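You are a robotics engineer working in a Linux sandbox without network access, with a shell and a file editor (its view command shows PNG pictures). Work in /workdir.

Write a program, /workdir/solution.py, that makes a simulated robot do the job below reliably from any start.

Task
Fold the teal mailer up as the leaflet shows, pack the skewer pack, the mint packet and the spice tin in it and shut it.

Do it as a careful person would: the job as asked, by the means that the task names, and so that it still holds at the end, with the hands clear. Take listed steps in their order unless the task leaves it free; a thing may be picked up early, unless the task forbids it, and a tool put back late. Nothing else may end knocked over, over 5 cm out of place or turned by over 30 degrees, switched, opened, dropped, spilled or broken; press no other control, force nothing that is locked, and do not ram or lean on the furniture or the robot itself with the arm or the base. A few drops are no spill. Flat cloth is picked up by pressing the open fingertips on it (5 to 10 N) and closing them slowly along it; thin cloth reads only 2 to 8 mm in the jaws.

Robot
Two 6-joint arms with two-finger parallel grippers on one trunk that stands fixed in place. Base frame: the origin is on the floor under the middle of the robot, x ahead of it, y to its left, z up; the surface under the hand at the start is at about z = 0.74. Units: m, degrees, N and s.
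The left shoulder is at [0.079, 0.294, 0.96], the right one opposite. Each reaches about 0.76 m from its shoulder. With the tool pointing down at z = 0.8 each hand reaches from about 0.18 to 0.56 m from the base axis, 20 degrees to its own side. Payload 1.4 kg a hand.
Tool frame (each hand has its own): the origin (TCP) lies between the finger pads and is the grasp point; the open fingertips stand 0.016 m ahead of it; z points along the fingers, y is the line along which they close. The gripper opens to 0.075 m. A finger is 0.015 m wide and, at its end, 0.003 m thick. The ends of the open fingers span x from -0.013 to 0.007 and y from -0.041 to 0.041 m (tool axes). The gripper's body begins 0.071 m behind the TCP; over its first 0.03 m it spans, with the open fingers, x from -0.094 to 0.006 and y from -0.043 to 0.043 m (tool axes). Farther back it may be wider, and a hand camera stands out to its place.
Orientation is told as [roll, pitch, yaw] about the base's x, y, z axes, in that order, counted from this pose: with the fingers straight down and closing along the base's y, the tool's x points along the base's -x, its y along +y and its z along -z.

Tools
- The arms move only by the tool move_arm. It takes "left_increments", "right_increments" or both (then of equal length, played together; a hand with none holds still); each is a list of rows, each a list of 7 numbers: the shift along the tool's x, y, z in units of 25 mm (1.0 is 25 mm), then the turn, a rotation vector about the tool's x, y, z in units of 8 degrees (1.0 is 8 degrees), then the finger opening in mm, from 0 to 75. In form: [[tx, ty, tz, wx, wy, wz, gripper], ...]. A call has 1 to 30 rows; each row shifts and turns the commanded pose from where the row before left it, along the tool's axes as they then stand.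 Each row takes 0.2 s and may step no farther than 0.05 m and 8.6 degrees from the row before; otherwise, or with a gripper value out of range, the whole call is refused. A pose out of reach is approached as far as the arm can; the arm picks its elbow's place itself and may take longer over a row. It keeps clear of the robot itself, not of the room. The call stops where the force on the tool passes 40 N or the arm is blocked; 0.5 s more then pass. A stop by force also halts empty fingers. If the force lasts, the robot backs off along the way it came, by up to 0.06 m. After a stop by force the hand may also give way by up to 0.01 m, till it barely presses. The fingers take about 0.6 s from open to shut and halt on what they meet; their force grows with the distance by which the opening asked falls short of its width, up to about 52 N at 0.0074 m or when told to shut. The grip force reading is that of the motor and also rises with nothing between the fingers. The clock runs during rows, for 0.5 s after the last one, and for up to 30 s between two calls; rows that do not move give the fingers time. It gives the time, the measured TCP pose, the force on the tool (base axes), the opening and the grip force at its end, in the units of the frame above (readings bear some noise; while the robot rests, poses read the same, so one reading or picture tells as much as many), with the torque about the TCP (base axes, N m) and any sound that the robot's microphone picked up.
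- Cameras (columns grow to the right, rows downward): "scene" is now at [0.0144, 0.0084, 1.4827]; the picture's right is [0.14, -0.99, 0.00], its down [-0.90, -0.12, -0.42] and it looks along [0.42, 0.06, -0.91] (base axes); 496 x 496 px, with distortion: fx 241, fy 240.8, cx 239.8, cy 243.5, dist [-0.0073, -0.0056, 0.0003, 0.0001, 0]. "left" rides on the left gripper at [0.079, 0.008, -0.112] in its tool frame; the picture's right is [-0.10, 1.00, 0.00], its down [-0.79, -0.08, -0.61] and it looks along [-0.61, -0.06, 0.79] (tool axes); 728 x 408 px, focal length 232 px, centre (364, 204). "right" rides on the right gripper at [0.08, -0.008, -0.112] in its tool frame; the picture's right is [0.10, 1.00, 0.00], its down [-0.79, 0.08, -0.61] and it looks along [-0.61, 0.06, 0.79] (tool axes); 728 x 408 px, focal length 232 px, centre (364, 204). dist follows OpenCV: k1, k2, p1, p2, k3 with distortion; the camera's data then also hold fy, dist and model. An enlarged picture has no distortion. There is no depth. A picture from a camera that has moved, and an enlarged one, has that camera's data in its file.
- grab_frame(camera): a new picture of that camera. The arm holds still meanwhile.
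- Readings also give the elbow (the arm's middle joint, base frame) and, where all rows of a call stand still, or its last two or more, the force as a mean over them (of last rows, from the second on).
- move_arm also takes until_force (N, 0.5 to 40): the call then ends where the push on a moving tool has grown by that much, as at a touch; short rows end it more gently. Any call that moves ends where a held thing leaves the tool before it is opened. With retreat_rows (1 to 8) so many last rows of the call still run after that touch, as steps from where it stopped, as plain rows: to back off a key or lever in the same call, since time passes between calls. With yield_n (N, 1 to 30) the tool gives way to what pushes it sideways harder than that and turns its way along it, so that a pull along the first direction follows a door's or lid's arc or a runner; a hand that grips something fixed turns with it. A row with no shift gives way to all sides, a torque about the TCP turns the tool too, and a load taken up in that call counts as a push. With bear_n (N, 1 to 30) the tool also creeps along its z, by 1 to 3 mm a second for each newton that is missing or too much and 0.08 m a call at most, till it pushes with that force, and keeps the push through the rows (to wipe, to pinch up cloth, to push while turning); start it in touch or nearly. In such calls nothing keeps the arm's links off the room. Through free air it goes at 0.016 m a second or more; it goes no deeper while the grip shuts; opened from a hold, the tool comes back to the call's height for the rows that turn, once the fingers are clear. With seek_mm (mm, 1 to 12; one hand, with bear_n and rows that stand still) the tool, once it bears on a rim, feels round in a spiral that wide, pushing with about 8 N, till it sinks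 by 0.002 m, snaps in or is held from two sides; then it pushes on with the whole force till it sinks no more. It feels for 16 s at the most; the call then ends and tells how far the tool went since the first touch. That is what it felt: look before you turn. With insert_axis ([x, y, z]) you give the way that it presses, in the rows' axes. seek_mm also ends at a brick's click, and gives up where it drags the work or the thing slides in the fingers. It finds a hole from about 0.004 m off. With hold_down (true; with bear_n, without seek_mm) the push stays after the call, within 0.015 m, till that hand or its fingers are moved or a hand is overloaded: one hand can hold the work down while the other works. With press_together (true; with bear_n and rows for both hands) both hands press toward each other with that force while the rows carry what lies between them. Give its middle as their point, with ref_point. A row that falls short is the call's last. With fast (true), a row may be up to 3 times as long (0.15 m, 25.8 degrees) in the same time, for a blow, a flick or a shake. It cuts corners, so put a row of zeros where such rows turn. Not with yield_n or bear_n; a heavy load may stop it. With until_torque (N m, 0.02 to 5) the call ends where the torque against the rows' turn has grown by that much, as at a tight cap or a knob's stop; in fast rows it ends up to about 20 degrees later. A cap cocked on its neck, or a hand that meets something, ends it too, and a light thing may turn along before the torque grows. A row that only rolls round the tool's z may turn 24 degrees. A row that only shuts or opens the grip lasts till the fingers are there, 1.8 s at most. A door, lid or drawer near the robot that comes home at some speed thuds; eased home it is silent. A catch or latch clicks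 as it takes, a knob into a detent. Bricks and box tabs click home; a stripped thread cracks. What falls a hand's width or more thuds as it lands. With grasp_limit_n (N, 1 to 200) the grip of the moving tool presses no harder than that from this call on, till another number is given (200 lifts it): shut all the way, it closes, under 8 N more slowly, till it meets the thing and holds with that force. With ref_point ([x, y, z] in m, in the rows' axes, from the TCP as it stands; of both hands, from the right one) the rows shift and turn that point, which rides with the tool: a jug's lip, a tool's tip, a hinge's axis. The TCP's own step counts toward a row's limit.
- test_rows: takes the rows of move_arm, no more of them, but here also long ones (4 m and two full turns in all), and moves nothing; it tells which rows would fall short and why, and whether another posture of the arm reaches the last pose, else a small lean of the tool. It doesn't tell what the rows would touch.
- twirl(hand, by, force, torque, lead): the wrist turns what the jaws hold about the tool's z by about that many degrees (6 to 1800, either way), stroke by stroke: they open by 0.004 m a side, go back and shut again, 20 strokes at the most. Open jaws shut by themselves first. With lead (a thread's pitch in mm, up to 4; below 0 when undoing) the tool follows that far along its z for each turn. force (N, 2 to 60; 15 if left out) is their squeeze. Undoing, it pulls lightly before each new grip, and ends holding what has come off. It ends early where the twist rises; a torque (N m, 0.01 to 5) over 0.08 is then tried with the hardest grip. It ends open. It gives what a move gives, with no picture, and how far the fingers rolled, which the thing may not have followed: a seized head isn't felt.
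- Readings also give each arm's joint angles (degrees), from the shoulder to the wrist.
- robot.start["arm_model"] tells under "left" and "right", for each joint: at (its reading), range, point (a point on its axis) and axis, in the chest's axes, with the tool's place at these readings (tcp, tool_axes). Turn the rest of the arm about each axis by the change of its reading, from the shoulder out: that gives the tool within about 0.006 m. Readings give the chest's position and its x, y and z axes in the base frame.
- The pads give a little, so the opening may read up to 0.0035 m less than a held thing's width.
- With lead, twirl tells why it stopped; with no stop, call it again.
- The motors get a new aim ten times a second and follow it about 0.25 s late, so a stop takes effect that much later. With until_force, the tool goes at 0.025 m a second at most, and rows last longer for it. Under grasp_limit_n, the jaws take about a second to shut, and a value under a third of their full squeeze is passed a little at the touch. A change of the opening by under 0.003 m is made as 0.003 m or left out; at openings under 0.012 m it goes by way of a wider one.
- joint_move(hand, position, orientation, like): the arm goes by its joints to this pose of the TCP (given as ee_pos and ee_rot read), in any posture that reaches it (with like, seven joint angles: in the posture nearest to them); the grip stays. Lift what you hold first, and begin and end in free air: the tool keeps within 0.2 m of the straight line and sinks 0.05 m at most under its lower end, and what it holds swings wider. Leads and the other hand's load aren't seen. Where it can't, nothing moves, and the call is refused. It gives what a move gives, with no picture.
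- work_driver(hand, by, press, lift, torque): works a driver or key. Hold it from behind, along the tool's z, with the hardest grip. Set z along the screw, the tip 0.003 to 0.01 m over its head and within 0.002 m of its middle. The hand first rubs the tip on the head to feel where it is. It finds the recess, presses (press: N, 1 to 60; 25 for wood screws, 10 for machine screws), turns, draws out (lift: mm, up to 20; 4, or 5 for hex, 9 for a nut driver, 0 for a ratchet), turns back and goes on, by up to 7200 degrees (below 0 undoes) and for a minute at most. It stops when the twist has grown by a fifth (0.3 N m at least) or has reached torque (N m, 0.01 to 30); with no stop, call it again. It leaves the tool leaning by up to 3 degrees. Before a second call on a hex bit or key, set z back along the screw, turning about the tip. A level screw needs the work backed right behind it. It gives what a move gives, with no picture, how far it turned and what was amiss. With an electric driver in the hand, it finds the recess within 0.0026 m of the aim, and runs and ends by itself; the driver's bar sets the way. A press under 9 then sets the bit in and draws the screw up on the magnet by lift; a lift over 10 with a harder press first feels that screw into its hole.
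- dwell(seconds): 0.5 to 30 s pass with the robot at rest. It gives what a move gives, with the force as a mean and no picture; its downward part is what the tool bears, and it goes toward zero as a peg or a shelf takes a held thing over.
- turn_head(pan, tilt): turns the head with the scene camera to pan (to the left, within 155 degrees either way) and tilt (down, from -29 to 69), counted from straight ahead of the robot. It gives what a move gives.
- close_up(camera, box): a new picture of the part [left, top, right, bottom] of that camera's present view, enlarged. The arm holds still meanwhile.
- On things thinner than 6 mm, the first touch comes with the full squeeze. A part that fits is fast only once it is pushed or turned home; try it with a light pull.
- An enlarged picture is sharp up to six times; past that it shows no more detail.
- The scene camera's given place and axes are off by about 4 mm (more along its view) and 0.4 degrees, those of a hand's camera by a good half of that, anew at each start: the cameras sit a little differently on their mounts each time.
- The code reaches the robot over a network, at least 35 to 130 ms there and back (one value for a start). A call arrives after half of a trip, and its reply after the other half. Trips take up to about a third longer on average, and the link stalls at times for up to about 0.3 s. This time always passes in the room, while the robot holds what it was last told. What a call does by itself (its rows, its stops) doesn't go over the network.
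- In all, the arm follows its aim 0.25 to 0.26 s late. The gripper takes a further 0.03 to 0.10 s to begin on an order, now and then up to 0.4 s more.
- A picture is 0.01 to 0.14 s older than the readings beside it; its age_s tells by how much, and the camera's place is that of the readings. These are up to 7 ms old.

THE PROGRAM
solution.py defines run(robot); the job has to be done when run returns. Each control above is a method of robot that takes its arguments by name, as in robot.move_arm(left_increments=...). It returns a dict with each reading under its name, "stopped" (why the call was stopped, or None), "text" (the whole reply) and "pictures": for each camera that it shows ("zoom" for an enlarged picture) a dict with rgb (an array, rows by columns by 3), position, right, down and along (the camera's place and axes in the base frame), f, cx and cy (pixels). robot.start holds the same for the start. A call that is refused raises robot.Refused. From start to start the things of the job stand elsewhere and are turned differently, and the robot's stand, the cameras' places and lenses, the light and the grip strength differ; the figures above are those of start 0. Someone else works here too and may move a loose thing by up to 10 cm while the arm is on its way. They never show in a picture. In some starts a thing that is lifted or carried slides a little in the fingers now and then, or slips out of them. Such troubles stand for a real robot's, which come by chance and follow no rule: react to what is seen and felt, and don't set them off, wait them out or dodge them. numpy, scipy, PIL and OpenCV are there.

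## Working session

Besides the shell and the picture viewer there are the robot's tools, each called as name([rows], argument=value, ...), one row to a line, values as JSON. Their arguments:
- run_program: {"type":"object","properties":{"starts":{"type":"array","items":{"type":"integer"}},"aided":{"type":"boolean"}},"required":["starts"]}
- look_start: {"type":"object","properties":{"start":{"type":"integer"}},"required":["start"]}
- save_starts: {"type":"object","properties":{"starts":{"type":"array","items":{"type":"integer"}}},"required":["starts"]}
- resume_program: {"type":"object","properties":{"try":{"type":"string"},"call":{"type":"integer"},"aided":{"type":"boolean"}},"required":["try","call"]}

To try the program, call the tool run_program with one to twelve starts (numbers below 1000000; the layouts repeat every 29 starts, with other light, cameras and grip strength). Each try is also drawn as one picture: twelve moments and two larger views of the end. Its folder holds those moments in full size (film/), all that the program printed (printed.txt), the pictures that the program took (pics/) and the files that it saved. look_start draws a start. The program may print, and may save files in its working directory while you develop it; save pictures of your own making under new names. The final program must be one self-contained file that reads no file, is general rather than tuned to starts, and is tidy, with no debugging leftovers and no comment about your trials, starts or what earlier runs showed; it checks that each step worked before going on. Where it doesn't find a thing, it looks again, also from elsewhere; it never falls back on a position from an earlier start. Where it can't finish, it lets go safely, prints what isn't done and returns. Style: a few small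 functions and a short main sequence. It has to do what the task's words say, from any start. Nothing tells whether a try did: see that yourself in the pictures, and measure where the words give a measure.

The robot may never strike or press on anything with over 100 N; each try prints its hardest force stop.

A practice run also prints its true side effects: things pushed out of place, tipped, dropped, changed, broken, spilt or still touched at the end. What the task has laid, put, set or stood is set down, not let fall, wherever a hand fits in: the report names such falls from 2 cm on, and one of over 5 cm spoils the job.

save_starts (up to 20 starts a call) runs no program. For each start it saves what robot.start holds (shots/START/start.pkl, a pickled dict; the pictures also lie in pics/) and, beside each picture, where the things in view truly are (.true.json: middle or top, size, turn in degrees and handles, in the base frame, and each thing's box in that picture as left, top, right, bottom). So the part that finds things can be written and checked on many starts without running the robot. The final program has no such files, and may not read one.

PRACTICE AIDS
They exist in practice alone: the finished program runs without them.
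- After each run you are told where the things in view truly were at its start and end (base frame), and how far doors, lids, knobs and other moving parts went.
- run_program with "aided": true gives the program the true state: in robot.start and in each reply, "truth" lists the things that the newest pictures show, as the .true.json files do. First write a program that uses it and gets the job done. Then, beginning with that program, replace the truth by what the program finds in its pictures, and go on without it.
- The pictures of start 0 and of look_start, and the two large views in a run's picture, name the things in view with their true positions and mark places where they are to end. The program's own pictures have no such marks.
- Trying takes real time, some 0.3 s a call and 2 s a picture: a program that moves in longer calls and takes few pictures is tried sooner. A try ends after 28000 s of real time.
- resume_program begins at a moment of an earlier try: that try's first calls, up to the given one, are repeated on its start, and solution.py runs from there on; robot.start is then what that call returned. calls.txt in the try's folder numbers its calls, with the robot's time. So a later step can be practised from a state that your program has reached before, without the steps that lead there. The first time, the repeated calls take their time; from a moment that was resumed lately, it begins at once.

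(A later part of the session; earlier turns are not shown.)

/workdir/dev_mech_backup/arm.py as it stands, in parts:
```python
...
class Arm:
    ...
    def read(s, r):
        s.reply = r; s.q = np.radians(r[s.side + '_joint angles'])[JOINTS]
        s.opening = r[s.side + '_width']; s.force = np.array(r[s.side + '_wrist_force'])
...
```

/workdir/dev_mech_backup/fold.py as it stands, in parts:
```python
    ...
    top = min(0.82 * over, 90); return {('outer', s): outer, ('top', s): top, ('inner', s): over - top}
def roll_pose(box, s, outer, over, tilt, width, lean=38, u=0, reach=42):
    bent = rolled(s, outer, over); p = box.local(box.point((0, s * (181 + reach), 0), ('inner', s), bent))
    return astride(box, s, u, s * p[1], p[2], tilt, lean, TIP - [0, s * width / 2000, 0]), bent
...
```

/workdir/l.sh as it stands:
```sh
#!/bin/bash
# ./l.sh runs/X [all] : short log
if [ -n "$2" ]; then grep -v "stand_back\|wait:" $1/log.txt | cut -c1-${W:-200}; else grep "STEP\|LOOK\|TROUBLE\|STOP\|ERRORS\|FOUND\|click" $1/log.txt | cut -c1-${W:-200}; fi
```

```bash
cd /workdir && for s in 0 6 23; do echo == $s; ./l.sh runs/070_start$s | grep -v FOUND | awk '$1>150 || /TROUBLE/' | cut -c1-150; done; echo; ./l.sh runs/070_start12 | awk '$1>250 || /TROUBLE/'| cut -c1-220
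```

```text
== 0
ERRORS [-0.1 -0.9  0.3 -4.1  0.3 -1.4] [-12.8  -4.7  -3.4] [ 0.  -0.8  0.7 -1.2  1.5  2. ] [ 0.7  2.  -2.6] edge 204.0
182 LOOK bring:1005<make_room:1019 [428.7  14.6  -0.4] d5,-1,0  | 
182 STEP 3 fold the front wall
195 LOOK hold:1038<fold_front_wall:1079 [428.9  14.5  -0.4] d5,-2,0  | 
232 LOOK expect_bent:791<raise_front_edge:1073 [432.8  13.4   0.1] d6,-1,0 base=10 back=10 | 
268 LOOK expect_bent:791<fold_front_wall:1105 [439.7   0.3  -1.9] d4,-2,0 base=14 front=84 back=14 | 
268 STEP 4 fold the back wall
282 LOOK hold:1038<fold_back_wall:1114 [439.3   0.3  -1.9] d5,-2,0 front=84 back=13 | 
327 LOOK fold_back_wall:1140 [429.2  -0.1   0.2] d6,-1,0 front=83 back=83(143) lBE=-3 lW=12 | 
327 STEP 5 centre the mailer
336 LOOK bring:1005<centre:1024 [429.2  -0.    0.2] d6,-1,0 front=83 back=82(143) lW=12 rBE=-3 | 
336 STEP 6 fold the left ears
349 LOOK hold:1038<fold_ears:1171 [429.3  -0.    0.2] d6,-1,0 front=83 back=82 lW=12 rBE=-3 | 
410 LOOK fold_ears:1177 [450.9 -15.3  -9.1] d6,-1,0 front=84 back=67 lFE=17 lBE=92 lW=13 rBE=-4(-1) | 
TROUBLE an ear has not stayed in fold_ears:1178
== 6
ERRORS [-0.7  0.  -0.7  2.  -1.1  2.1] [ 9.   2.9 -4.1] [-0.1 -0.2 -0.2 -2.8 -0.3 -0.7] [-6.7  2.8 -0.5] edge 204.0
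163 LOOK bring:1011<make_room:1019 [422.4 -16.5   8.3] d5,4,0  | 
163 LOOK bring:1005<make_room:1019 [422.5 -16.5   8.3] d5,4,0  | 
190 LOOK bring:1011<make_room:1019 [425.3  -5.    2.4] d5,3,0  | 
190 LOOK bring:1005<make_room:1019 [425.1  -4.9   2.4] d5,3,0  | 
190 STEP 3 fold the front wall
201 LOOK hold:1038<fold_front_wall:1079 [425.2  -5.1   2.4] d5,4,0  | 
239 LOOK expect_bent:791<raise_front_edge:1073 [429.5  -6.    3. ] d7,4,0 base=10 back=9 | 
277 LOOK expect_bent:791<fold_front_wall:1105 [433.8 -10.1   2.2] d5,4,0 base=14 front=83 back=14 | 
277 STEP 4 fold the back wall
291 LOOK hold:1038<fold_back_wall:1114 [433.1 -10.6   2.3] d6,3,0 front=82 back=14 | 
335 LOOK fold_back_wall:1140 [418.4 -17.9   3.9] d6,3,0 front=81 back=82(144) lBE=-5 lW=9 rBE=-5 | 
335 STEP 5 centre the mailer
344 LOOK bring:1005<centre:1024 [418.3 -17.9   3.9] d6,3,0 front=81 back=82(144) lBE=-4 lW=9 rBE=-5 | 
344 STEP 6 fold the left ears
358 LOOK hold:1038<fold_ears:1171 [418.4 -17.8   3.8] d6,3,0 front=81 back=82 lBE=-4 lW=10 rBE=-5 | 
TROUBLE the arm stopped: left hand out of reach, approached as far as the arm can push_flap:1153<fold_ears:1174
TROUBLE the arm stopped: left hand out of reach, approached as far as the arm can retreat:1450
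== 23
ERRORS [ 0.4 -0.1  0.1  1.4  1.8 -1. ] [11.6 -3.6 -2.9] [ 0.1  0.1  0.3 -0.4 -0.1  1.2] [ 5.4 -4.1  2.3] edge 248.0
160 LOOK bring:1011<make_room:1019 [420.3 214.  -33.1] d4,-1,0  | 
160 LOOK bring:1005<make_room:1019 [420.3 214.  -33.1] d4,-1,0  | 
195 LOOK bring:1011<make_room:1019 [400.9 125.3  -2.2] d5,-1,0  | 
195 LOOK bring:1005<make_room:1019 [401.1 125.3  -2.2] d5,-1,0  | 
222 LOOK bring:1011<make_room:1019 [397.6 108.    3.6] d5,0,0  | 
222 LOOK bring:1005<make_room:1019 [397.7 107.9   3.6] d5,0,0  | 
222 STEP 3 fold the front wall
234 LOOK hold:1038<fold_front_wall:1079 [397.6 108.    3.6] d5,0,0  | 
271 LOOK expect_bent:791<raise_front_edge:1073 [401.5 108.    4.1] d4,0,0 base=10 back=10 | 
308 LOOK expect_bent:791<fold_front_wall:1105 [409.  102.6   3.5] d3,0,-1 base=15 front=85 back=14 | 
308 STEP 4 fold the back wall
321 LOOK hold:1038<fold_back_wall:1114 [408.8 102.1   3.6] d6,0,0 front=85 back=13 | 
364 LOOK fold_back_wall:1140 [405.4 106.3   5.4] d5,-1,0 front=83 back=82(74) lBE=-4 lW=12 rBE=-5 | 
364 STEP 5 centre the mailer
372 LOOK bring:1005<centre:1024 [405.6 106.3   5.3] d6,-1,0 front=83 back=82(74) lBE=-4 lW=12 rBE=-5 | 
400 LOOK bring:1011<centre:1024 [420.7  25.9   1.2] d5,0,0 front=83 back=75 lBE=-4 lW=11 rBE=-5 | 
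400 LOOK bring:1005<centre:1024 [420.7  25.9   1.2] d5,0,0 front=83 back=75 lBE=-4 lW=12 rBE=-5 | 
425 LOOK bring:1011<centre:1024 [423.5   9.1   0.5] d6,0,0 front=83 back=74 lBE=-4 lW=11 rBE=-5 | 
425 LOOK bring:1005<centre:1024 [423.5   9.1   0.4] d6,0,0 front=83 back=74 lBE=-4 lW=11 rBE=-5 | 
425 STEP 6 fold the left ears
441 LOOK hold:1038<fold_ears:1171 [423.5   9.    0.4] d5,0,0 front=83 back=74 lBE=-4 lW=11 rBE=-5 | 
501 LOOK fold_ears:1177 [439.8 -13.9  -2.5] d5,0,0 front=85 back=67 lFE=25 lBE=93 lW=11 rBE=-6(-3) | 
TROUBLE an ear has not stayed in fold_ears:1178

ERRORS [ 0.2 -1.2  0.7  2.5  0.1 -2. ] [ 8.9 -6.8 -5.7] [ 0.2 -0.6  0.9 -2.2  2.   2.9] [-10.6  -2.5   1.9] edge 196.0
280 LOOK expect_bent:791<fold_front_wall:1105 [440.7  45.5   9.5] d-4,-7,0 base=15 front=83 back=15 | 
280 STEP 4 fold the back wall
294 LOOK hold:1038<fold_back_wall:1114 [439.7  45.1   9.6] d-2,-6,0 front=83 back=14 | 
337 LOOK fold_back_wall:1140 [431.1  38.9  11.3] d-3,-6,0 front=81 back=83(144) lBE=-7 lW=10 rBE=-7 | 
337 STEP 5 centre the mailer
346 LOOK bring:1005<centre:1024 [431.1  39.   11.3] d-3,-6,0 front=81 back=83(144) lBE=-7 lW=10 rBE=-7 | 
374 LOOK bring:1011<centre:1024 [428.7  12.3   3.5] d-2,-7,-1 front=81 back=78(144) lBE=-7 lW=10 rBE=-7 | 
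374 LOOK bring:1005<centre:1024 [428.5  12.3   3.5] d-2,-7,-1 front=81 back=77(144) lBE=-7 lW=10 rBE=-7 | 
374 STEP 6 fold the left ears
390 LOOK hold:1038<fold_ears:1171 [428.4  12.5   3.5] d-3,-7,-1 front=81 back=77 lBE=-7 lW=10 rBE=-7 | 
451 LOOK fold_ears:1177 [428.6  12.4   3.5] d-3,-7,0 front=71 back=64 lFE=93 lBE=93 lW=11 rBE=-8 | 
451 STEP 7 fold the right ears
465 LOOK hold:1038<fold_ears:1171 [428.5  12.5   3.5] d-3,-7,-1 front=71 back=64 lFE=93 lBE=93 lW=11 rBE=-8 | 
528 LOOK fold_ears:1177 [428.7  12.6   3.5] d-3,-6,-1 front=71 back=65 lFE=93 lBE=93 lW=11 rFE=95 rBE=93 | 
528 STEP 8 square the walls up
560 LOOK expect_bent:791<square_up:1197 [429.   12.6   3.5] d-3,-6,-1 front=83 back=84 lFE=93 lBE=93 lW=10 rFE=92 rBE=91 | 
560 STEP 9 lock the left wall
573 LOOK hold:1038<fold_side_wall:1263 [429.   12.8   3.5] d-3,-6,0 front=84 back=84 lFE=93 lBE=93 lW=9 rFE=92 rBE=91 | 
  620 follow:306<roll_side:1248 L p11,96,45 e11,-2,11 w24 F0,0,1 | lFE=90 lBE=90 lO=89 lT=73 lI=96 x=433  STOP stopped in row 6 (left hand): the held thing left the tool; the commanded pose is now the
  625 follow:306<roll_side:1248 L p11,100,45 e11,-3,12 w15 F-1,0,1 | lT=69 lI=111  STOP stopped in row 6 (left hand): the held thing left the tool; the commanded pose is now the measured one
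650 LOOK fold_side_wall:1271 [431.3  12.    2.9] d-2,-7,0 front=83 back=84 lFE=90 lBE=90 lW=10 lO=97(51) lT=88(44) lI=88(67) rFE=92 rBE=91 | 
650 STEP 10 lock the right wall
663 LOOK hold:1038<fold_side_wall:1263 [432.5  12.1   2.6] d-3,-7,0 front=83 back=83 lFE=91 lBE=90 lW=10 lO=97(40) lT=88(46) lI=89(67) rFE=92 rBE=91 | 
  711 follow:306<roll_side:1248 R p11,-97,48 e11,2,14 w23 F0,0,1 | rFE=92 rBE=92 rI=89  STOP stopped in row 6 (right hand): the held thing left the tool; the commanded pose is now the measured one
  717 follow:306<roll_side:1248 R p11,-100,48 e11,2,16 w16 F0,0,1 | rFE=90 rBE=90 rT=69 rI=110  STOP stopped in row 6 (right hand): the held thing left the tool; the commanded pose is now the measured
  731 ease:277<roll_side:1254 R p-10,-96,12 e-14,4,-8 w14 F0,-1,2 |   STOP stopped in row 2 (right hand): the held thing left the tool; the commanded pose is now the measured one
746 LOOK fold_side_wall:1271 [434.3  14.    3.4] d-2,-6,-1 front=83 back=85 lFE=94(90) lBE=91 lW=9 lO=97(40) lT=91(45) lI=91(66) rFE=89 rBE=90 rO=104(51) rT=89(44) rI=89(67) | 
746 STEP 11 pack the skewer pack
751 LOOK lies_in_box:1314<pack:1341 [434.4  14.1   3.4] d-2,-6,-1 front=83 back=85 lFE=93(90) lBE=91 lW=9 lO=96(40) lT=92(45) lI=92(66) rFE=89 rBE=90 rO=104(51) rT=89(44) rI=89(67) | 
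770 LOOK fetch:1333<pack:1342 [434.4  16.    3.1] d-2,-6,0 front=83 back=85 lFE=94(90) lBE=91 lW=9 lO=96(40) lT=92(45) lI=92(66) rFE=89 rBE=90 rO=104(52) rT=89(44) rI=89(67) | 
  782 grip:289<set_down:1307 R p6,5,11 e6,5,4 w45 F0,0,2 | front=85 rFE=94 rBE=93 rO=49 rI=74 skx=433 sky=32 skz=788 skw=-106 skt=28  STOP stopped in row 1 (right hand): the force on the tool passed i
792 LOOK lies_in_box:1314<pack:1345 [433.6  35.2   3. ] d-2,-6,0 front=83 back=85 lFE=95(90) lBE=97(90) lW=9 lO=103(41) lT=92(45) lI=92(66) rFE=92 rBE=90(93) rO=99(48) rT=90(45) rI=90(67) | 
TROUBLE the fingers missed the skewer pack take:1298<pack:1353
```

```bash
cd /workdir && for s in 0 23 6; do echo == $s;  ./l.sh runs/070_start$s all | sed -n '/STEP 6/,$p' | grep -v "relax\|retreat" | tail -n +22 | head -22| cut -c1-150; done
```

```text
== 0
  375 follow:306<push_flap:1158 L p37,139,40 e0,1,-2 w0 F-6,-2,4 | lBE=92
  376 push_flap:1159<fold_ears:1174 L p35,200,56 e-1,2,-6 w0 F0,-2,-4 |
  377 push_flap:1153<fold_ears:1174 L p-106,188,41 e-3,-1,-3 w0 F3,0,-6 |
  378 reach:249<push_flap:1154 L p-115,144,20 e-12,0,-4 w0 F1,3,4 |
  379 reach:259<push_flap:1154 L p-100,145,21 e2,1,-2 w0 F0,2,-4 |
  380 reach:259<push_flap:1154 L p-95,145,26 e7,1,2 w0 F-2,0,-6 |
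  381 reach:259<push_flap:1154 L p-103,144,24 e-1,0,1 w0 F0,0,4 |
  383 follow:306<push_flap:1155 L p-65,146,32 e0,1,-1 w0 F-6,-1,4 | lFE=11
  385 follow:306<push_flap:1155 L p-46,127,36 e-12,1,-4 w0 F-10,3,4 | front=94 lFE=29
  387 follow:306<push_flap:1155 L p-46,99,34 e-20,4,-8 w0 F-10,5,4 | back=66 lid=0 x=434 yaw=-5
  388 follow:306<push_flap:1155 L p-44,86,31 e-6,17,-9 w0 F-9,8,6 | x=441 y=-6 yaw=-7
  390 follow:306<push_flap:1155 L p-51,81,30 e-1,21,-7 w0 F-10,10,6 | front=96 y=-8
  390 insist:268<push_flap:1156 L p-53,63,35 e-3,2,-2 w0 F-9,12,7 | lFE=32 x=446 y=-15 yaw=-9
  391 insist:268<push_flap:1156 L p-52,62,36 e-2,2,-1 w0 F-10,13,8 |
  392 insist:268<push_flap:1156 L p-51,61,36 e-1,1,-1 w0 F-11,12,8 |
  402 follow:306<push_flap:1158 L p-32,135,41 e2,0,0 w0 F5,-1,-6 | front=84 lFE=17 lO=0
  403 push_flap:1159<fold_ears:1174 L p-31,196,61 e3,2,0 w0 F-1,-1,-4 |
  404 ease:277<lift:280 R p32,-27,6 e20,-14,1 w0 F-2,-4,4 |
  405 lift:281<unhold:1047 R p24,-14,109 e12,-1,4 w0 F1,-2,-2 |
  406 over_wall:1043<unhold:1048 R p-8,-112,134 e2,-2,-1 w0 F6,3,0 |
  410 stand_by:799<fold_ears:1176 L p-42,215,144 e-2,0,4 w0 F-1,0,-3 R p-37,-217,135 e3,-2,-5 w0 F7,-1,-1 |
410 LOOK fold_ears:1177 [450.9 -15.3  -9.1] d6,-1,0 front=84 back=67 lFE=17 lBE=92 lW=13 rBE=-4(-1) | 
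== 23
  455 insist:268<push_flap:1156 L p54,59,35 e0,0,-2 w0 F-4,2,4 | lBE=154
  456 insist:268<push_flap:1156 L p55,59,35 e0,0,-1 w0 F-5,3,3 |
  457 insist:268<push_flap:1156 L p56,59,37 e1,0,0 w0 F-4,4,4 | back=65
  466 follow:306<push_flap:1158 L p38,139,41 e2,2,0 w0 F-6,-2,4 | lBE=92
  467 push_flap:1159<fold_ears:1174 L p41,200,62 e5,2,1 w0 F0,-1,-5 |
  468 push_flap:1153<fold_ears:1174 L p-107,186,43 e-5,-3,-1 w0 F4,0,-5 |
  469 reach:249<push_flap:1154 L p-116,143,19 e-14,-1,-5 w0 F1,3,4 |
  470 reach:259<push_flap:1154 L p-100,144,25 e3,0,1 w0 F-2,-1,-5 |
  471 reach:259<push_flap:1154 L p-98,145,25 e4,1,1 w0 F-4,-2,0 |
  472 reach:259<push_flap:1154 L p-101,144,25 e2,0,1 w0 F-3,-3,1 |
  472 reach:259<push_flap:1154 L p-103,144,25 e0,0,1 w0 F1,0,4 |
  474 follow:306<push_flap:1155 L p-64,146,34 e1,1,1 w0 F-6,-2,3 | lFE=13
  476 follow:306<push_flap:1155 L p-49,129,36 e-15,3,-5 w0 F-11,4,5 | front=94 lFE=28
  478 follow:306<push_flap:1155 L p-50,104,32 e-24,8,-11 w0 F-11,4,3 | x=425 y=8 yaw=-3
  480 follow:306<push_flap:1155 L p-45,88,30 e-6,19,-9 w0 F-10,11,6 | lFE=33 x=433 y=1 yaw=-6
  481 follow:306<push_flap:1155 L p-49,83,27 e1,23,-10 w0 F-8,13,7 | lFE=36
  482 insist:268<push_flap:1156 L p-56,66,28 e-6,6,-9 w0 F-8,11,4 | back=68 lFE=42 x=435 y=-13 yaw=-3
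  482 insist:268<push_flap:1156 L p-56,62,28 e-7,2,-9 w0 F-8,14,4 | lFE=44 y=-15
  483 insist:268<push_flap:1156 L p-56,62,29 e-6,2,-7 w0 F-10,13,0 |
  492 follow:306<push_flap:1158 L p-30,135,40 e4,0,-1 w0 F5,-1,-4 | front=85 lFE=24
  494 push_flap:1159<fold_ears:1174 L p-34,196,60 e0,1,-1 w0 F-1,-1,-6 |
  495 ease:277<lift:280 R p23,-33,6 e11,-20,1 w0 F2,-4,8 |
== 6
  374 insist:268<push_flap:1156 L p58,60,38 e4,1,2 w0 F-5,5,6 | lBE=152
  375 insist:268<push_flap:1156 L p57,58,38 e3,-1,2 w0 F-4,3,6 |
  375 insist:268<push_flap:1156 L p57,58,38 e2,-1,1 w0 F-4,3,6 |
  385 follow:306<push_flap:1158 L p38,137,43 e2,-1,1 w0 F-6,0,5 | lBE=90
  386 push_flap:1159<fold_ears:1174 L p43,197,67 e7,-1,6 w0 F0,-1,-6 |
  387 push_flap:1153<fold_ears:1174 L p-86,189,49 e17,0,5 w0 F4,1,-6 |
TROUBLE the arm stopped: left hand out of reach, approached as far as the arm can push_flap:1153<fold_ears:1174
  395 ease:277<lift:280 L p-84,189,49 e0,0,0 w20 F1,0,-1 |
  399 ease:277<lift:280 R p5,-25,47 e2,3,5 w20 F5,5,-2 |
```

```bash
cd /workdir && ./l.sh runs/070_start12 all | awk '$1>=560 && $1<=651' | grep -v relax | cut -c1-170; python3 - <<'E'
s=open('/workdir/dev/fold.py').read()
i=s.index('def roll_pose'); print(s[i:i+4200])
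E
```

```text
  560 stand_by:799<square_up:1196 L p-38,214,140 e2,-1,0 w0 F-5,-3,-1 R p-41,-212,137 e-1,3,-3 w0 F-7,2,0 |
560 LOOK expect_bent:791<square_up:1197 [429.   12.6   3.5] d-3,-6,-1 front=83 back=84 lFE=93 lBE=93 lW=10 rFE=92 rBE=91 | 
560 STEP 9 lock the left wall
  564 over_wall:1043<fold_side_wall:1262 R p-13,-107,133 e-3,3,-2 w0 F-1,-1,3 |
  565 hold:1036<fold_side_wall:1263 R p3,-42,100 e-5,2,-5 w0 F-6,-5,0 |
  567 reach:249<press:272 R p3,-43,16 e-5,1,-3 w0 F1,0,2 |
  568 reach:259<press:272 R p9,-41,19 e1,3,0 w0 F6,5,-3 |
  569 reach:259<press:272 R p8,-43,18 e0,1,-1 w0 F6,5,-4 |
  569 reach:259<press:272 R p7,-45,17 e-1,-1,-2 w0 F7,4,-3 |
  570 reach:259<press:272 R p6,-45,18 e-2,-1,-1 w0 F1,2,-5 |
  573 press:273<hold:1037 R p6,-45,5 e-2,-1,0 w0 F-2,-1,20 |
573 LOOK hold:1038<fold_side_wall:1263 [429.   12.8   3.5] d-3,-6,0 front=84 back=84 lFE=93 lBE=93 lW=9 rFE=92 rBE=91 | 
  575 raise_side_edge:1219<fold_side_wall:1265 L p4,235,92 e4,-7,-1 w40 F-8,0,-1 |
  576 reach:249<press:272 L p-2,239,19 e-2,0,0 w40 F0,2,2 |
  577 reach:259<press:272 L p4,238,19 e4,-1,0 w40 F6,1,-2 |
  578 reach:259<press:272 L p-1,240,19 e-1,0,0 w40 F5,-1,-2 |
  580 press:273<raise_side_edge:1220 L p1,240,2 e1,1,-3 w40 F2,1,6 |
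  582 raise_side_edge:1222<fold_side_wall:1265 L p1,232,2 e1,3,0 w40 F-8,4,4 |
  582 raise_side_edge:1223<fold_side_wall:1265 L p2,226,3 e2,-3,0 w40 F-8,6,4 |
  584 follow:306<raise_side_edge:1224 L p1,225,11 e1,-3,-5 w41 F8,4,-4 | lO=2
  585 follow:306<raise_side_edge:1224 L p2,223,26 e2,0,-6 w40 F8,6,-3 | lT=6 lI=6
  586 follow:306<raise_side_edge:1224 L p1,219,39 e1,4,-8 w40 F9,6,-1 | lO=4 lT=10 lI=10
  588 follow:306<raise_side_edge:1224 L p1,212,54 e1,9,-7 w40 F8,6,0 | lT=18 lI=15
  589 follow:306<raise_side_edge:1224 L p1,196,67 e1,8,-4 w40 F7,7,3 | lO=0 lT=40
  590 follow:306<raise_side_edge:1224 L p1,193,70 e1,9,-3 w40 F6,7,4 | lT=42
  594 follow:306<raise_side_edge:1226 L p2,219,45 e2,3,-1 w40 F-8,0,1 | lT=28 lI=4
  595 raise_side_edge:1227<fold_side_wall:1265 L p0,255,44 e0,-1,-1 w40 F7,0,-1 | lT=20 lI=1
  598 roll_side:1243<fold_side_wall:1266 L p-9,261,32 e-9,-4,-9 w0 F1,0,3 |
  599 reach:249<roll_side:1244 L p-6,256,15 e-6,-4,-1 w0 F0,3,3 |
  600 reach:259<roll_side:1244 L p7,260,19 e7,1,3 w0 F-4,-1,6 |
  600 reach:259<roll_side:1244 L p1,260,16 e1,1,0 w0 F2,1,-4 |
  601 reach:259<roll_side:1244 L p-4,257,14 e-4,-2,-2 w0 F-2,-2,-5 |
  602 reach:259<roll_side:1244 L p-2,259,15 e-2,0,-1 w0 F-1,-2,-3 |
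  604 roll_side:1245<fold_side_wall:1266 L p6,226,18 e6,7,2 w0 F1,5,2 | lT=28 lI=4
  606 follow:306<roll_side:1248 L p4,206,59 e4,6,-3 w15 F4,4,-6 | lO=18 lT=34 lI=6
  608 follow:306<roll_side:1248 L p2,175,76 e2,4,-2 w50 F2,3,1 | lO=40 lT=40 lI=9
  610 follow:306<roll_side:1248 L p2,130,82 e2,3,1 w75 F-2,3,5 | lO=70 lT=36
  612 follow:306<roll_side:1248 L p4,87,75 e4,3,4 w75 F-4,5,6 | lO=91 lT=41
  613 follow:306<roll_side:1248 L p8,79,65 e8,-1,8 w63 F-2,3,-3 | lFE=98 lBE=100 lT=70 lI=12
  616 follow:306<roll_side:1248 L p9,82,50 e9,-3,9 w41 F-5,4,4 | lFE=95 lBE=94 lT=80 lI=49
  618 follow:306<roll_side:1248 L p9,91,45 e9,-5,7 w31 F-5,6,3 | lFE=93 lT=82 lI=74
  620 follow:306<roll_side:1248 L p11,96,45 e11,-2,11 w24 F0,0,1 | lFE=90 lBE=90 lO=89 lT=73 lI=96 x=433  STOP stopped in row 6 (left hand): the held thing left the tool;
  623 follow:306<roll_side:1248 L p10,95,43 e10,-4,9 w24 F3,0,5 R p5,-44,4 e-3,0,-1 w0 F-4,-3,17 |
  625 follow:306<roll_side:1248 L p11,100,45 e11,-3,12 w15 F-1,0,1 | lT=69 lI=111  STOP stopped in row 6 (left hand): the held thing left the tool; the commanded pose is 
  628 follow:306<roll_side:1248 L p10,98,43 e10,-4,11 w15 F3,0,7 R p4,-46,3 e-4,-2,-2 w0 F1,0,20 |
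  630 follow:306<roll_side:1248 L p11,96,44 e11,-3,13 w10 F3,-3,4 | lT=60 lI=119
  631 roll_side:1249<fold_side_wall:1266 L p0,98,19 e-4,-2,-1 w12 F1,-3,10 | lT=69 lI=109
  633 roll_side:1251<fold_side_wall:1266 L p-4,96,15 e-8,-4,-5 w14 F1,-3,19 |
  635 roll_side:1251<fold_side_wall:1266 L p-7,97,13 e-11,-3,-7 w14 F0,0,24 |
  637 roll_side:1251<fold_side_wall:1266 L p-9,97,10 e-13,-3,-10 w14 F1,1,25 |
  639 ease:277<roll_side:1254 L p-1,96,19 e-5,-4,-1 w15 F0,0,7 |
  640 roll_side:1255<fold_side_wall:1266 L p2,95,20 e-2,-5,0 w36 F1,-1,4 |
  641 roll_side:1256<fold_side_wall:1266 L p3,96,91 e-1,-4,-4 w36 F-1,1,-5 |
  644 fold_side_wall:1267 L p-37,218,133 e3,3,-7 w36 F-6,-1,0 | lBE=88 lT=44 lI=67
  644 ease:277<lift:280 R p9,-42,7 e1,2,2 w0 F-2,-3,7 |
  646 lift:281<unhold:1047 R p15,-39,115 e7,6,10 w0 F-1,-1,-2 |
  647 over_wall:1043<unhold:1048 R p-6,-112,143 e4,-2,8 w0 F6,1,1 | lFE=87 lO=51
  650 stand_by:799<fold_side_wall:1269 L p-44,213,136 e-4,-2,-4 w0 F-4,-3,-1 R p-37,-219,141 e3,-4,1 w0 F9,-1,-1 |
650 LOOK fold_side_wall:1271 [431.3  12.    2.9] d-2,-7,0 front=83 back=84 lFE=90 lBE=90 lW=10 lO=97(51) lT=88(44) lI=88(67) rFE=92 rBE=91 | 
650 STEP 10 lock the right wall
def roll_pose(box, s, outer, over, tilt, width, lean=38, u=0, reach=42):
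    bent = rolled(s, outer, over); p = box.local(box.point((0, s * (181 + reach), 0), ('inner', s), bent))
    return astride(box, s, u, s * p[1], p[2], tilt, lean, TIP - [0, s * width / 2000, 0]), bent
def square_up(g, box, s):
    arm = (g.left, g.right)[::s][0]
    pose = lambda u, v, h: box.hand((u, s * v, h), sided(s, (-65 + u / 4, 57, 0)))
    g.go(arm, pose(-30, 150, 110), width=0, step=0.04, turn=8)
    for e in (-1, 1):
        g.go(arm, pose(e * 40, 82, 85)); g.go(arm, pose(e * 40, 82, 68), step=0.004); g.go(arm, arm.goal(), push=-4 * UP); say(g, 'on ear', arm, box)
        for u, h in ((30, 66), (20, 62), (10, 56)): g.go(arm, pose(e * u, 82, h), push=-4 * UP, step=0.004); say(g, 'press', arm, box)
        zoom(g); g.go(arm, pose(e * 10, 82, 85))
    g.go(arm, pose(0, 170, 130)); true_box(g, box); say(g, 'square')
def side(g, box, s):
    arm, holder = (g.left, g.right)[::s]; inward = box.way([0, -s, 0]); O = ('outer', s)
    g.go(holder, box.hand((-10, -s * 110, 135), sided(s, (60, 30, -33))), width=0, step=0.04, turn=8)
    hold(g, holder, box, (8, -s * 42), sided(s, (62, 25, -29)), over=105); true_box(g, box); save(g, f'held{s}')
def pry_side(g, box, s):
    arm, holder = (g.left, g.right)[::s]; inward = box.way([0, -s, 0]); O = ('outer', s)
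    pad = TIP + [0, s * 0.02, 0]; at_edge = lambda v, h, lean=0, tilt=8: astride(box, s, 0, v, h, tilt, lean, pad)
    g.go(arm, at_edge(262, 90), at_edge(262, 25), width=40, step=0.04, turn=8); g.reach(arm, at_edge(259, 14)); g.go(arm, at_edge(259, 2), step=0.004); g.go(arm, arm.goal(), push=-3 * UP); say(g, 'down', arm, box, pad)
    h = box.local(at(arm, pad))[2]; g.go(arm, at_edge(249, h), push=2 * inward - 2 * UP, step=0.003)
    def edge(a, force, up):
        r = np.radians(a); c, n = np.cos(r), np.sin(r); k = 0.85 * r
        return astride(box, s, 0, 176 + 73 * c, h + 73 * n, 8 + a / 8, 14 * r * r, pad), (force * np.cos(k) + up * np.sin(k)) * inward + (up * np.cos(k) - force * np.sin(k)) * UP, {('top', s): a}
    g.play({arm: brace(arm, 6.5 * inward - 2 * UP)}); say(g, 'in', arm, box, pad)
    follow(g, arm, [(0, 6.5, -1), (4, 6.5, 1), (30, 6.5, 1), (68, 6, 1)], edge, [3.5, 9, 9], 40, chunk=4, gain=0, tip=pad); zoom(g)
    g.take(g.robot.dwell(seconds=2))
    follow(g, arm, [(68, 3, 0), (35, 0, 0)], edge, 8, 40, chunk=30, gain=0, tip=pad)
    g.go(arm, shifted(arm.goal(), -0.04 * inward)); say(g, 'raised'); zoom(g); save(g, f'raised{s}')
def roll(g, box, s):
    arm, holder = (g.left, g.right)[::s]; inward = box.way([0, -s, 0])
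    keys = np.array([(0, 25, 50, 0), (20, 38, 57, 10), (45, 42, 60, 50), (70, 45, 60, 75), (90, 55, 58, 75), (90, 90, 37, 63), (90, 135, 7, 40), (90, 160, -13, 32), (90, 170, -13, 24), (90, 180, -13, 16), (90, 180, -4, 9)], float)
    T = roll_pose(box, s, *keys[0])[0]
    g.go(arm, shifted(T, -0.045 * inward + 0.02 * UP), width=0); g.reach(arm, shifted(T, -0.04 * inward - 0.004 * UP)); g.go(arm, shifted(T, -0.004 * UP), step=0.01); say(g, 'under', arm, box)
    for a, b in zip(keys, keys[1:]):
        track = []; q = arm.aim
        for k in np.linspace(a, b, 7)[1:]:
            T, bent = roll_pose(box, s, *k); q = arm.joints(T, q); trace(q, bent); track.append((q, k[3], np.zeros(3)))
        g.play({arm: track}); say(g, f'roll {b}', arm, box, TIP - [0, s * b[3] / 2000, 0])
    g.heard = ''
    save(g, f'rolled{s}'); g.go(arm, astride(box, s, 4, 100, 20, 0, 41), step=0.004, push=-3 * UP, width=14); say(g, 'palm', arm, box)
    for force in (14, 20, 22):
        g.play({arm: [(arm.aim, w, -force * UP) for w in (12, 0, 0, 0, 14, 14, 14)]}); say(g, f'lock {force}', arm, box)
        if 'click' in g.heard: break
    g.play({arm: [(arm.aim, 14, -f * UP) for f in (14, 7, 0)] + [(arm.aim, 36, 0 * UP)] * 2}); g.go(arm, shifted(arm.goal(), 0.075 * UP)); g.go(arm, aside(box, s), step=0.04, turn=8)
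    lift_off(g, holder, 0.1); g.go(holder, box.hand((-10, -s * 110, 135), sided(s, (60, 30, -33))), aside(box, -s), step=0.04, turn=8)
    true_box(g, box); box.angle.update(rolled(s, 90, 180)); say(g, 'locked'); zoom(g); save(g, f'locked{s}')
def wing(g, box, s, most=153):
    arm = 
```

```bash
cd /workdir && cut -c1-220 runs/057_start0/log.txt | head -60; ls runs/070_start12/film
```

```text
467 under front=88 back=88 lFE=90 lO=90 lT=86 lI=94 rFE=90 rT=25 rI=5 x=434 y=-2 yaw=3 | p3,-225,17 e3,-5,1 r-1,-1,0 F5,-4,-5 
469 roll [20. 38. 57. 10.] rBE=96 rO=14 rT=35 rI=9 | p3,-204,64 e3,-6,-2 r-1,0,-1 F4,-2,-6 w9.2 
471 roll [45. 42. 60. 50.] rO=36 rT=42 rI=12 | p3,-164,99 e3,-6,-1 r-1,0,-1 F2,-3,3 
473 roll [70. 45. 60. 75.] rO=65 rT=41 | p2,-111,117 e2,-3,3 r0,-1,0 F1,-4,6 w74.6 
474 roll [90. 55. 58. 75.] rO=90 rT=40 rI=11 | p3,-67,110 e3,-2,8 r0,-2,0 F-5,-4,6 
476 roll [90. 90. 37. 63.] rT=67 rI=15 | p7,-57,86 e7,-3,10 r1,-2,-1 F-2,-3,-2 
478 roll [ 90. 135.   7.  40.] rBE=95 rT=99 rI=26 | p9,-66,54 e9,-1,10 r1,-2,-1 F-5,-6,3 
480 roll [ 90. 160. -13.  32.] rBE=93 rI=52 | p10,-78,44 e10,2,11 r2,-2,-1 F-6,-8,3 
482 roll [ 90. 170. -13.  24.] rBE=92 rI=61 | p10,-86,45 e10,2,13 r1,-2,-1 F-1,1,10 w25.7 
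484 roll [ 90. 180. -13.  16.] rFE=93 rBE=93 rT=74 rI=96 x=436 | p13,-92,47 e13,2,16 r2,-2,-1 F1,2,8 w18.7 
486 roll [ 90. 180.  -4.   9.] rFE=90 rBE=90 rT=71 rI=109 | p13,-98,48 e13,-3,18 r0,-3,-1 F2,2,5 w10.3 
488 palm rT=72 | p13,-102,29 e9,-2,9 r0,-2,0 F-2,0,11 w8.6 
SOUND 490.2 click, click
490 lock 14 front=89 back=89 lT=85 rT=90 rI=90 | p3,-100,16 e-1,0,-4 r0,1,1 F2,0,16 w13.4 ['click, click']
502 locked lW=12 |  
00_0s.png
01_28s.png
02_65s.png
03_93s.png
04_138s.png
05_194s.png
06_273s.png
07_384s.png
08_528s.png
09_618s.png
10_722s.png
11_830s.png
```

```bash
cd /workdir && cut -c1-220 runs/055_start0/log.txt | tail -32; grep -n "^6[12][0-9]\| 6[23][0-9]\.[0-9] s" runs/070_start12/calls.txt | head -30
```

```text
404 loose front=83 back=84 lFE=90 lBE=90 lO=90 lT=64 lI=110 lW=12 rFE=90 rBE=96 x=434 y=-2 yaw=3 | p5,102,36 e13,1,6 r0,-2,1 F3,3,4 
405 lean lT=65 | p7,103,34 e-1,3,0 r1,0,1 F2,-2,0 
406 h 28 lT=66 lI=111 | p8,104,25 e0,4,-3 r1,0,0 F2,0,5 
{'left outer': 89.9, 'left inner': 110.8, 'left wall ': 66.3, 'back wall': 84.2, 'front wall': 82.8}
407 h 22 lT=67 lI=110 | p7,105,23 e-1,5,1 r1,0,1 F0,1,9 
{'left outer': 89.9, 'left inner': 109.9, 'left wall ': 67.1, 'back wall': 84.2, 'front wall': 82.8}
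408 h 16 lT=69 lI=108 | p8,104,23 e0,4,7 r1,0,0 F-3,0,14 
{'left outer': 89.9, 'left inner': 107.9, 'left wall ': 69.1, 'back wall': 84.2, 'front wall': 82.9}
409 h 10  | p8,104,22 e0,4,12 r1,0,0 F-5,2,19 
{'left outer': 90.1, 'left inner': 107.9, 'left wall ': 69.1, 'back wall': 84.2, 'front wall': 83.0}
410 down 8  | p8,105,22 e0,5,12 r2,0,0 F-7,2,26 
{'left outer': 90.2, 'left inner': 107.9, 'left wall ': 69.1, 'back wall': 84.2, 'front wall': 83.0}
411 down 14  | p6,107,18 e-2,7,8 r2,1,0 F-5,2,28 
{'left outer': 90.2, 'left inner': 107.9, 'left wall ': 69.1, 'back wall': 84.2, 'front wall': 83.0}
412 down 20  | p3,110,16 e-5,10,6 r3,1,0 F-6,4,35 
{'left outer': 90.2, 'left inner': 107.8, 'left wall ': 69.1, 'back wall': 84.2, 'front wall': 83.0}
414 squeeze lT=71 lI=109 | p4,111,16 e-4,11,6 r3,1,0 F-6,7,36 w8.8 
{'left outer': 90.4, 'left inner': 108.8, 'left wall ': 71.3, 'back wall': 84.2, 'front wall': 83.1}
SOUND 415.6 click, click
416 open front=84 back=85 lT=84 lI=95 | p5,99,15 e-3,-1,5 r1,0,0 F-4,-2,31 ['click, click']
{'left inner': 95.0, 'left outer': 89.6, 'left wall ': 84.4, 'back wall': 85.1, 'front wall': 83.8}
417 off lFE=89 lT=86 lI=94 | p11,92,22 e3,-8,12 r0,-2,0 F-3,-3,13 
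{'left inner': 93.6, 'left outer': 89.5, 'left wall ': 85.8, 'back wall': 85.4, 'front wall': 84.2}
418 up front=88 back=88 lFE=90 | p13,98,103 e5,-2,3 r0,-2,0 F-1,0,-4 
429:429 620.7 s joint_move
430:430 621.5 s joint_move
431:431 622.7 s move_arm
432:432 625.1 s move_arm
433:433 625.9 s joint_move
434:434 626.7 s joint_move
435:435 628.0 s move_arm
436:436 629.8 s move_arm
437:437 631.0 s move_arm
438:438 633.4 s move_arm
439:439 635.4 s move_arm
440:440 637.4 s move_arm
441:441 638.8 s move_arm
```

```bash
cd /workdir && for s in 0 12 6 23; do ls -l --time-style=full-iso runs/070_start$s | awk '{print $7,$9}' | grep "ck_\|log.txt" | cut -c1-8,19- | tr '\n' ' '; echo; done; ps aux --sort=-%cpu | head -5 | cut -c1-150; nproc
```

```text
19:17:55 ck_1.pkl 19:19:19 ck_2.pkl 19:21:22 ck_3.pkl 19:24:07 ck_4.pkl 19:26:19 ck_5.pkl 19:26:36 ck_6.pkl 19:28:37 log.txt 
19:17:56 ck_1.pkl 19:34:30 ck_10.pkl 19:37:01 ck_11.pkl 19:19:23 ck_2.pkl 19:22:06 ck_3.pkl 19:25:06 ck_4.pkl 19:27:11 ck_5.pkl 19:27:57 ck_6.pkl 19:29:29 ck_7.pkl 19:31:15 ck_8.pkl 19:31:55 ck_9.pkl 19:38:34 log.txt 
19:17:55 ck_1.pkl 19:19:17 ck_2.pkl 19:22:39 ck_3.pkl 19:25:41 ck_4.pkl 19:27:36 ck_5.pkl 19:27:47 ck_6.pkl 19:28:57 log.txt 
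19:17:57 ck_1.pkl 19:19:21 ck_2.pkl 19:23:06 ck_3.pkl 19:26:10 ck_4.pkl 19:27:55 ck_5.pkl 19:29:13 ck_6.pkl 19:31:07 log.txt 
USER       PID %CPU %MEM    VSZ   RSS TTY      STAT START   TIME COMMAND
root      9294  0.2  0.0      0     0 ?        I    18:17   0:12 [kdamond.0]
root         1  0.2  0.3  66004 14052 ?        S<Ll 12:28   1:01 /process_api --firecracker-init --addr 0.0.0.0:2024 --max-ws-buffer-size 32768 --bloc
root     12298  0.0  0.0      0     0 ?        I    19:16   0:00 [kworker/1:1-events]
2
```

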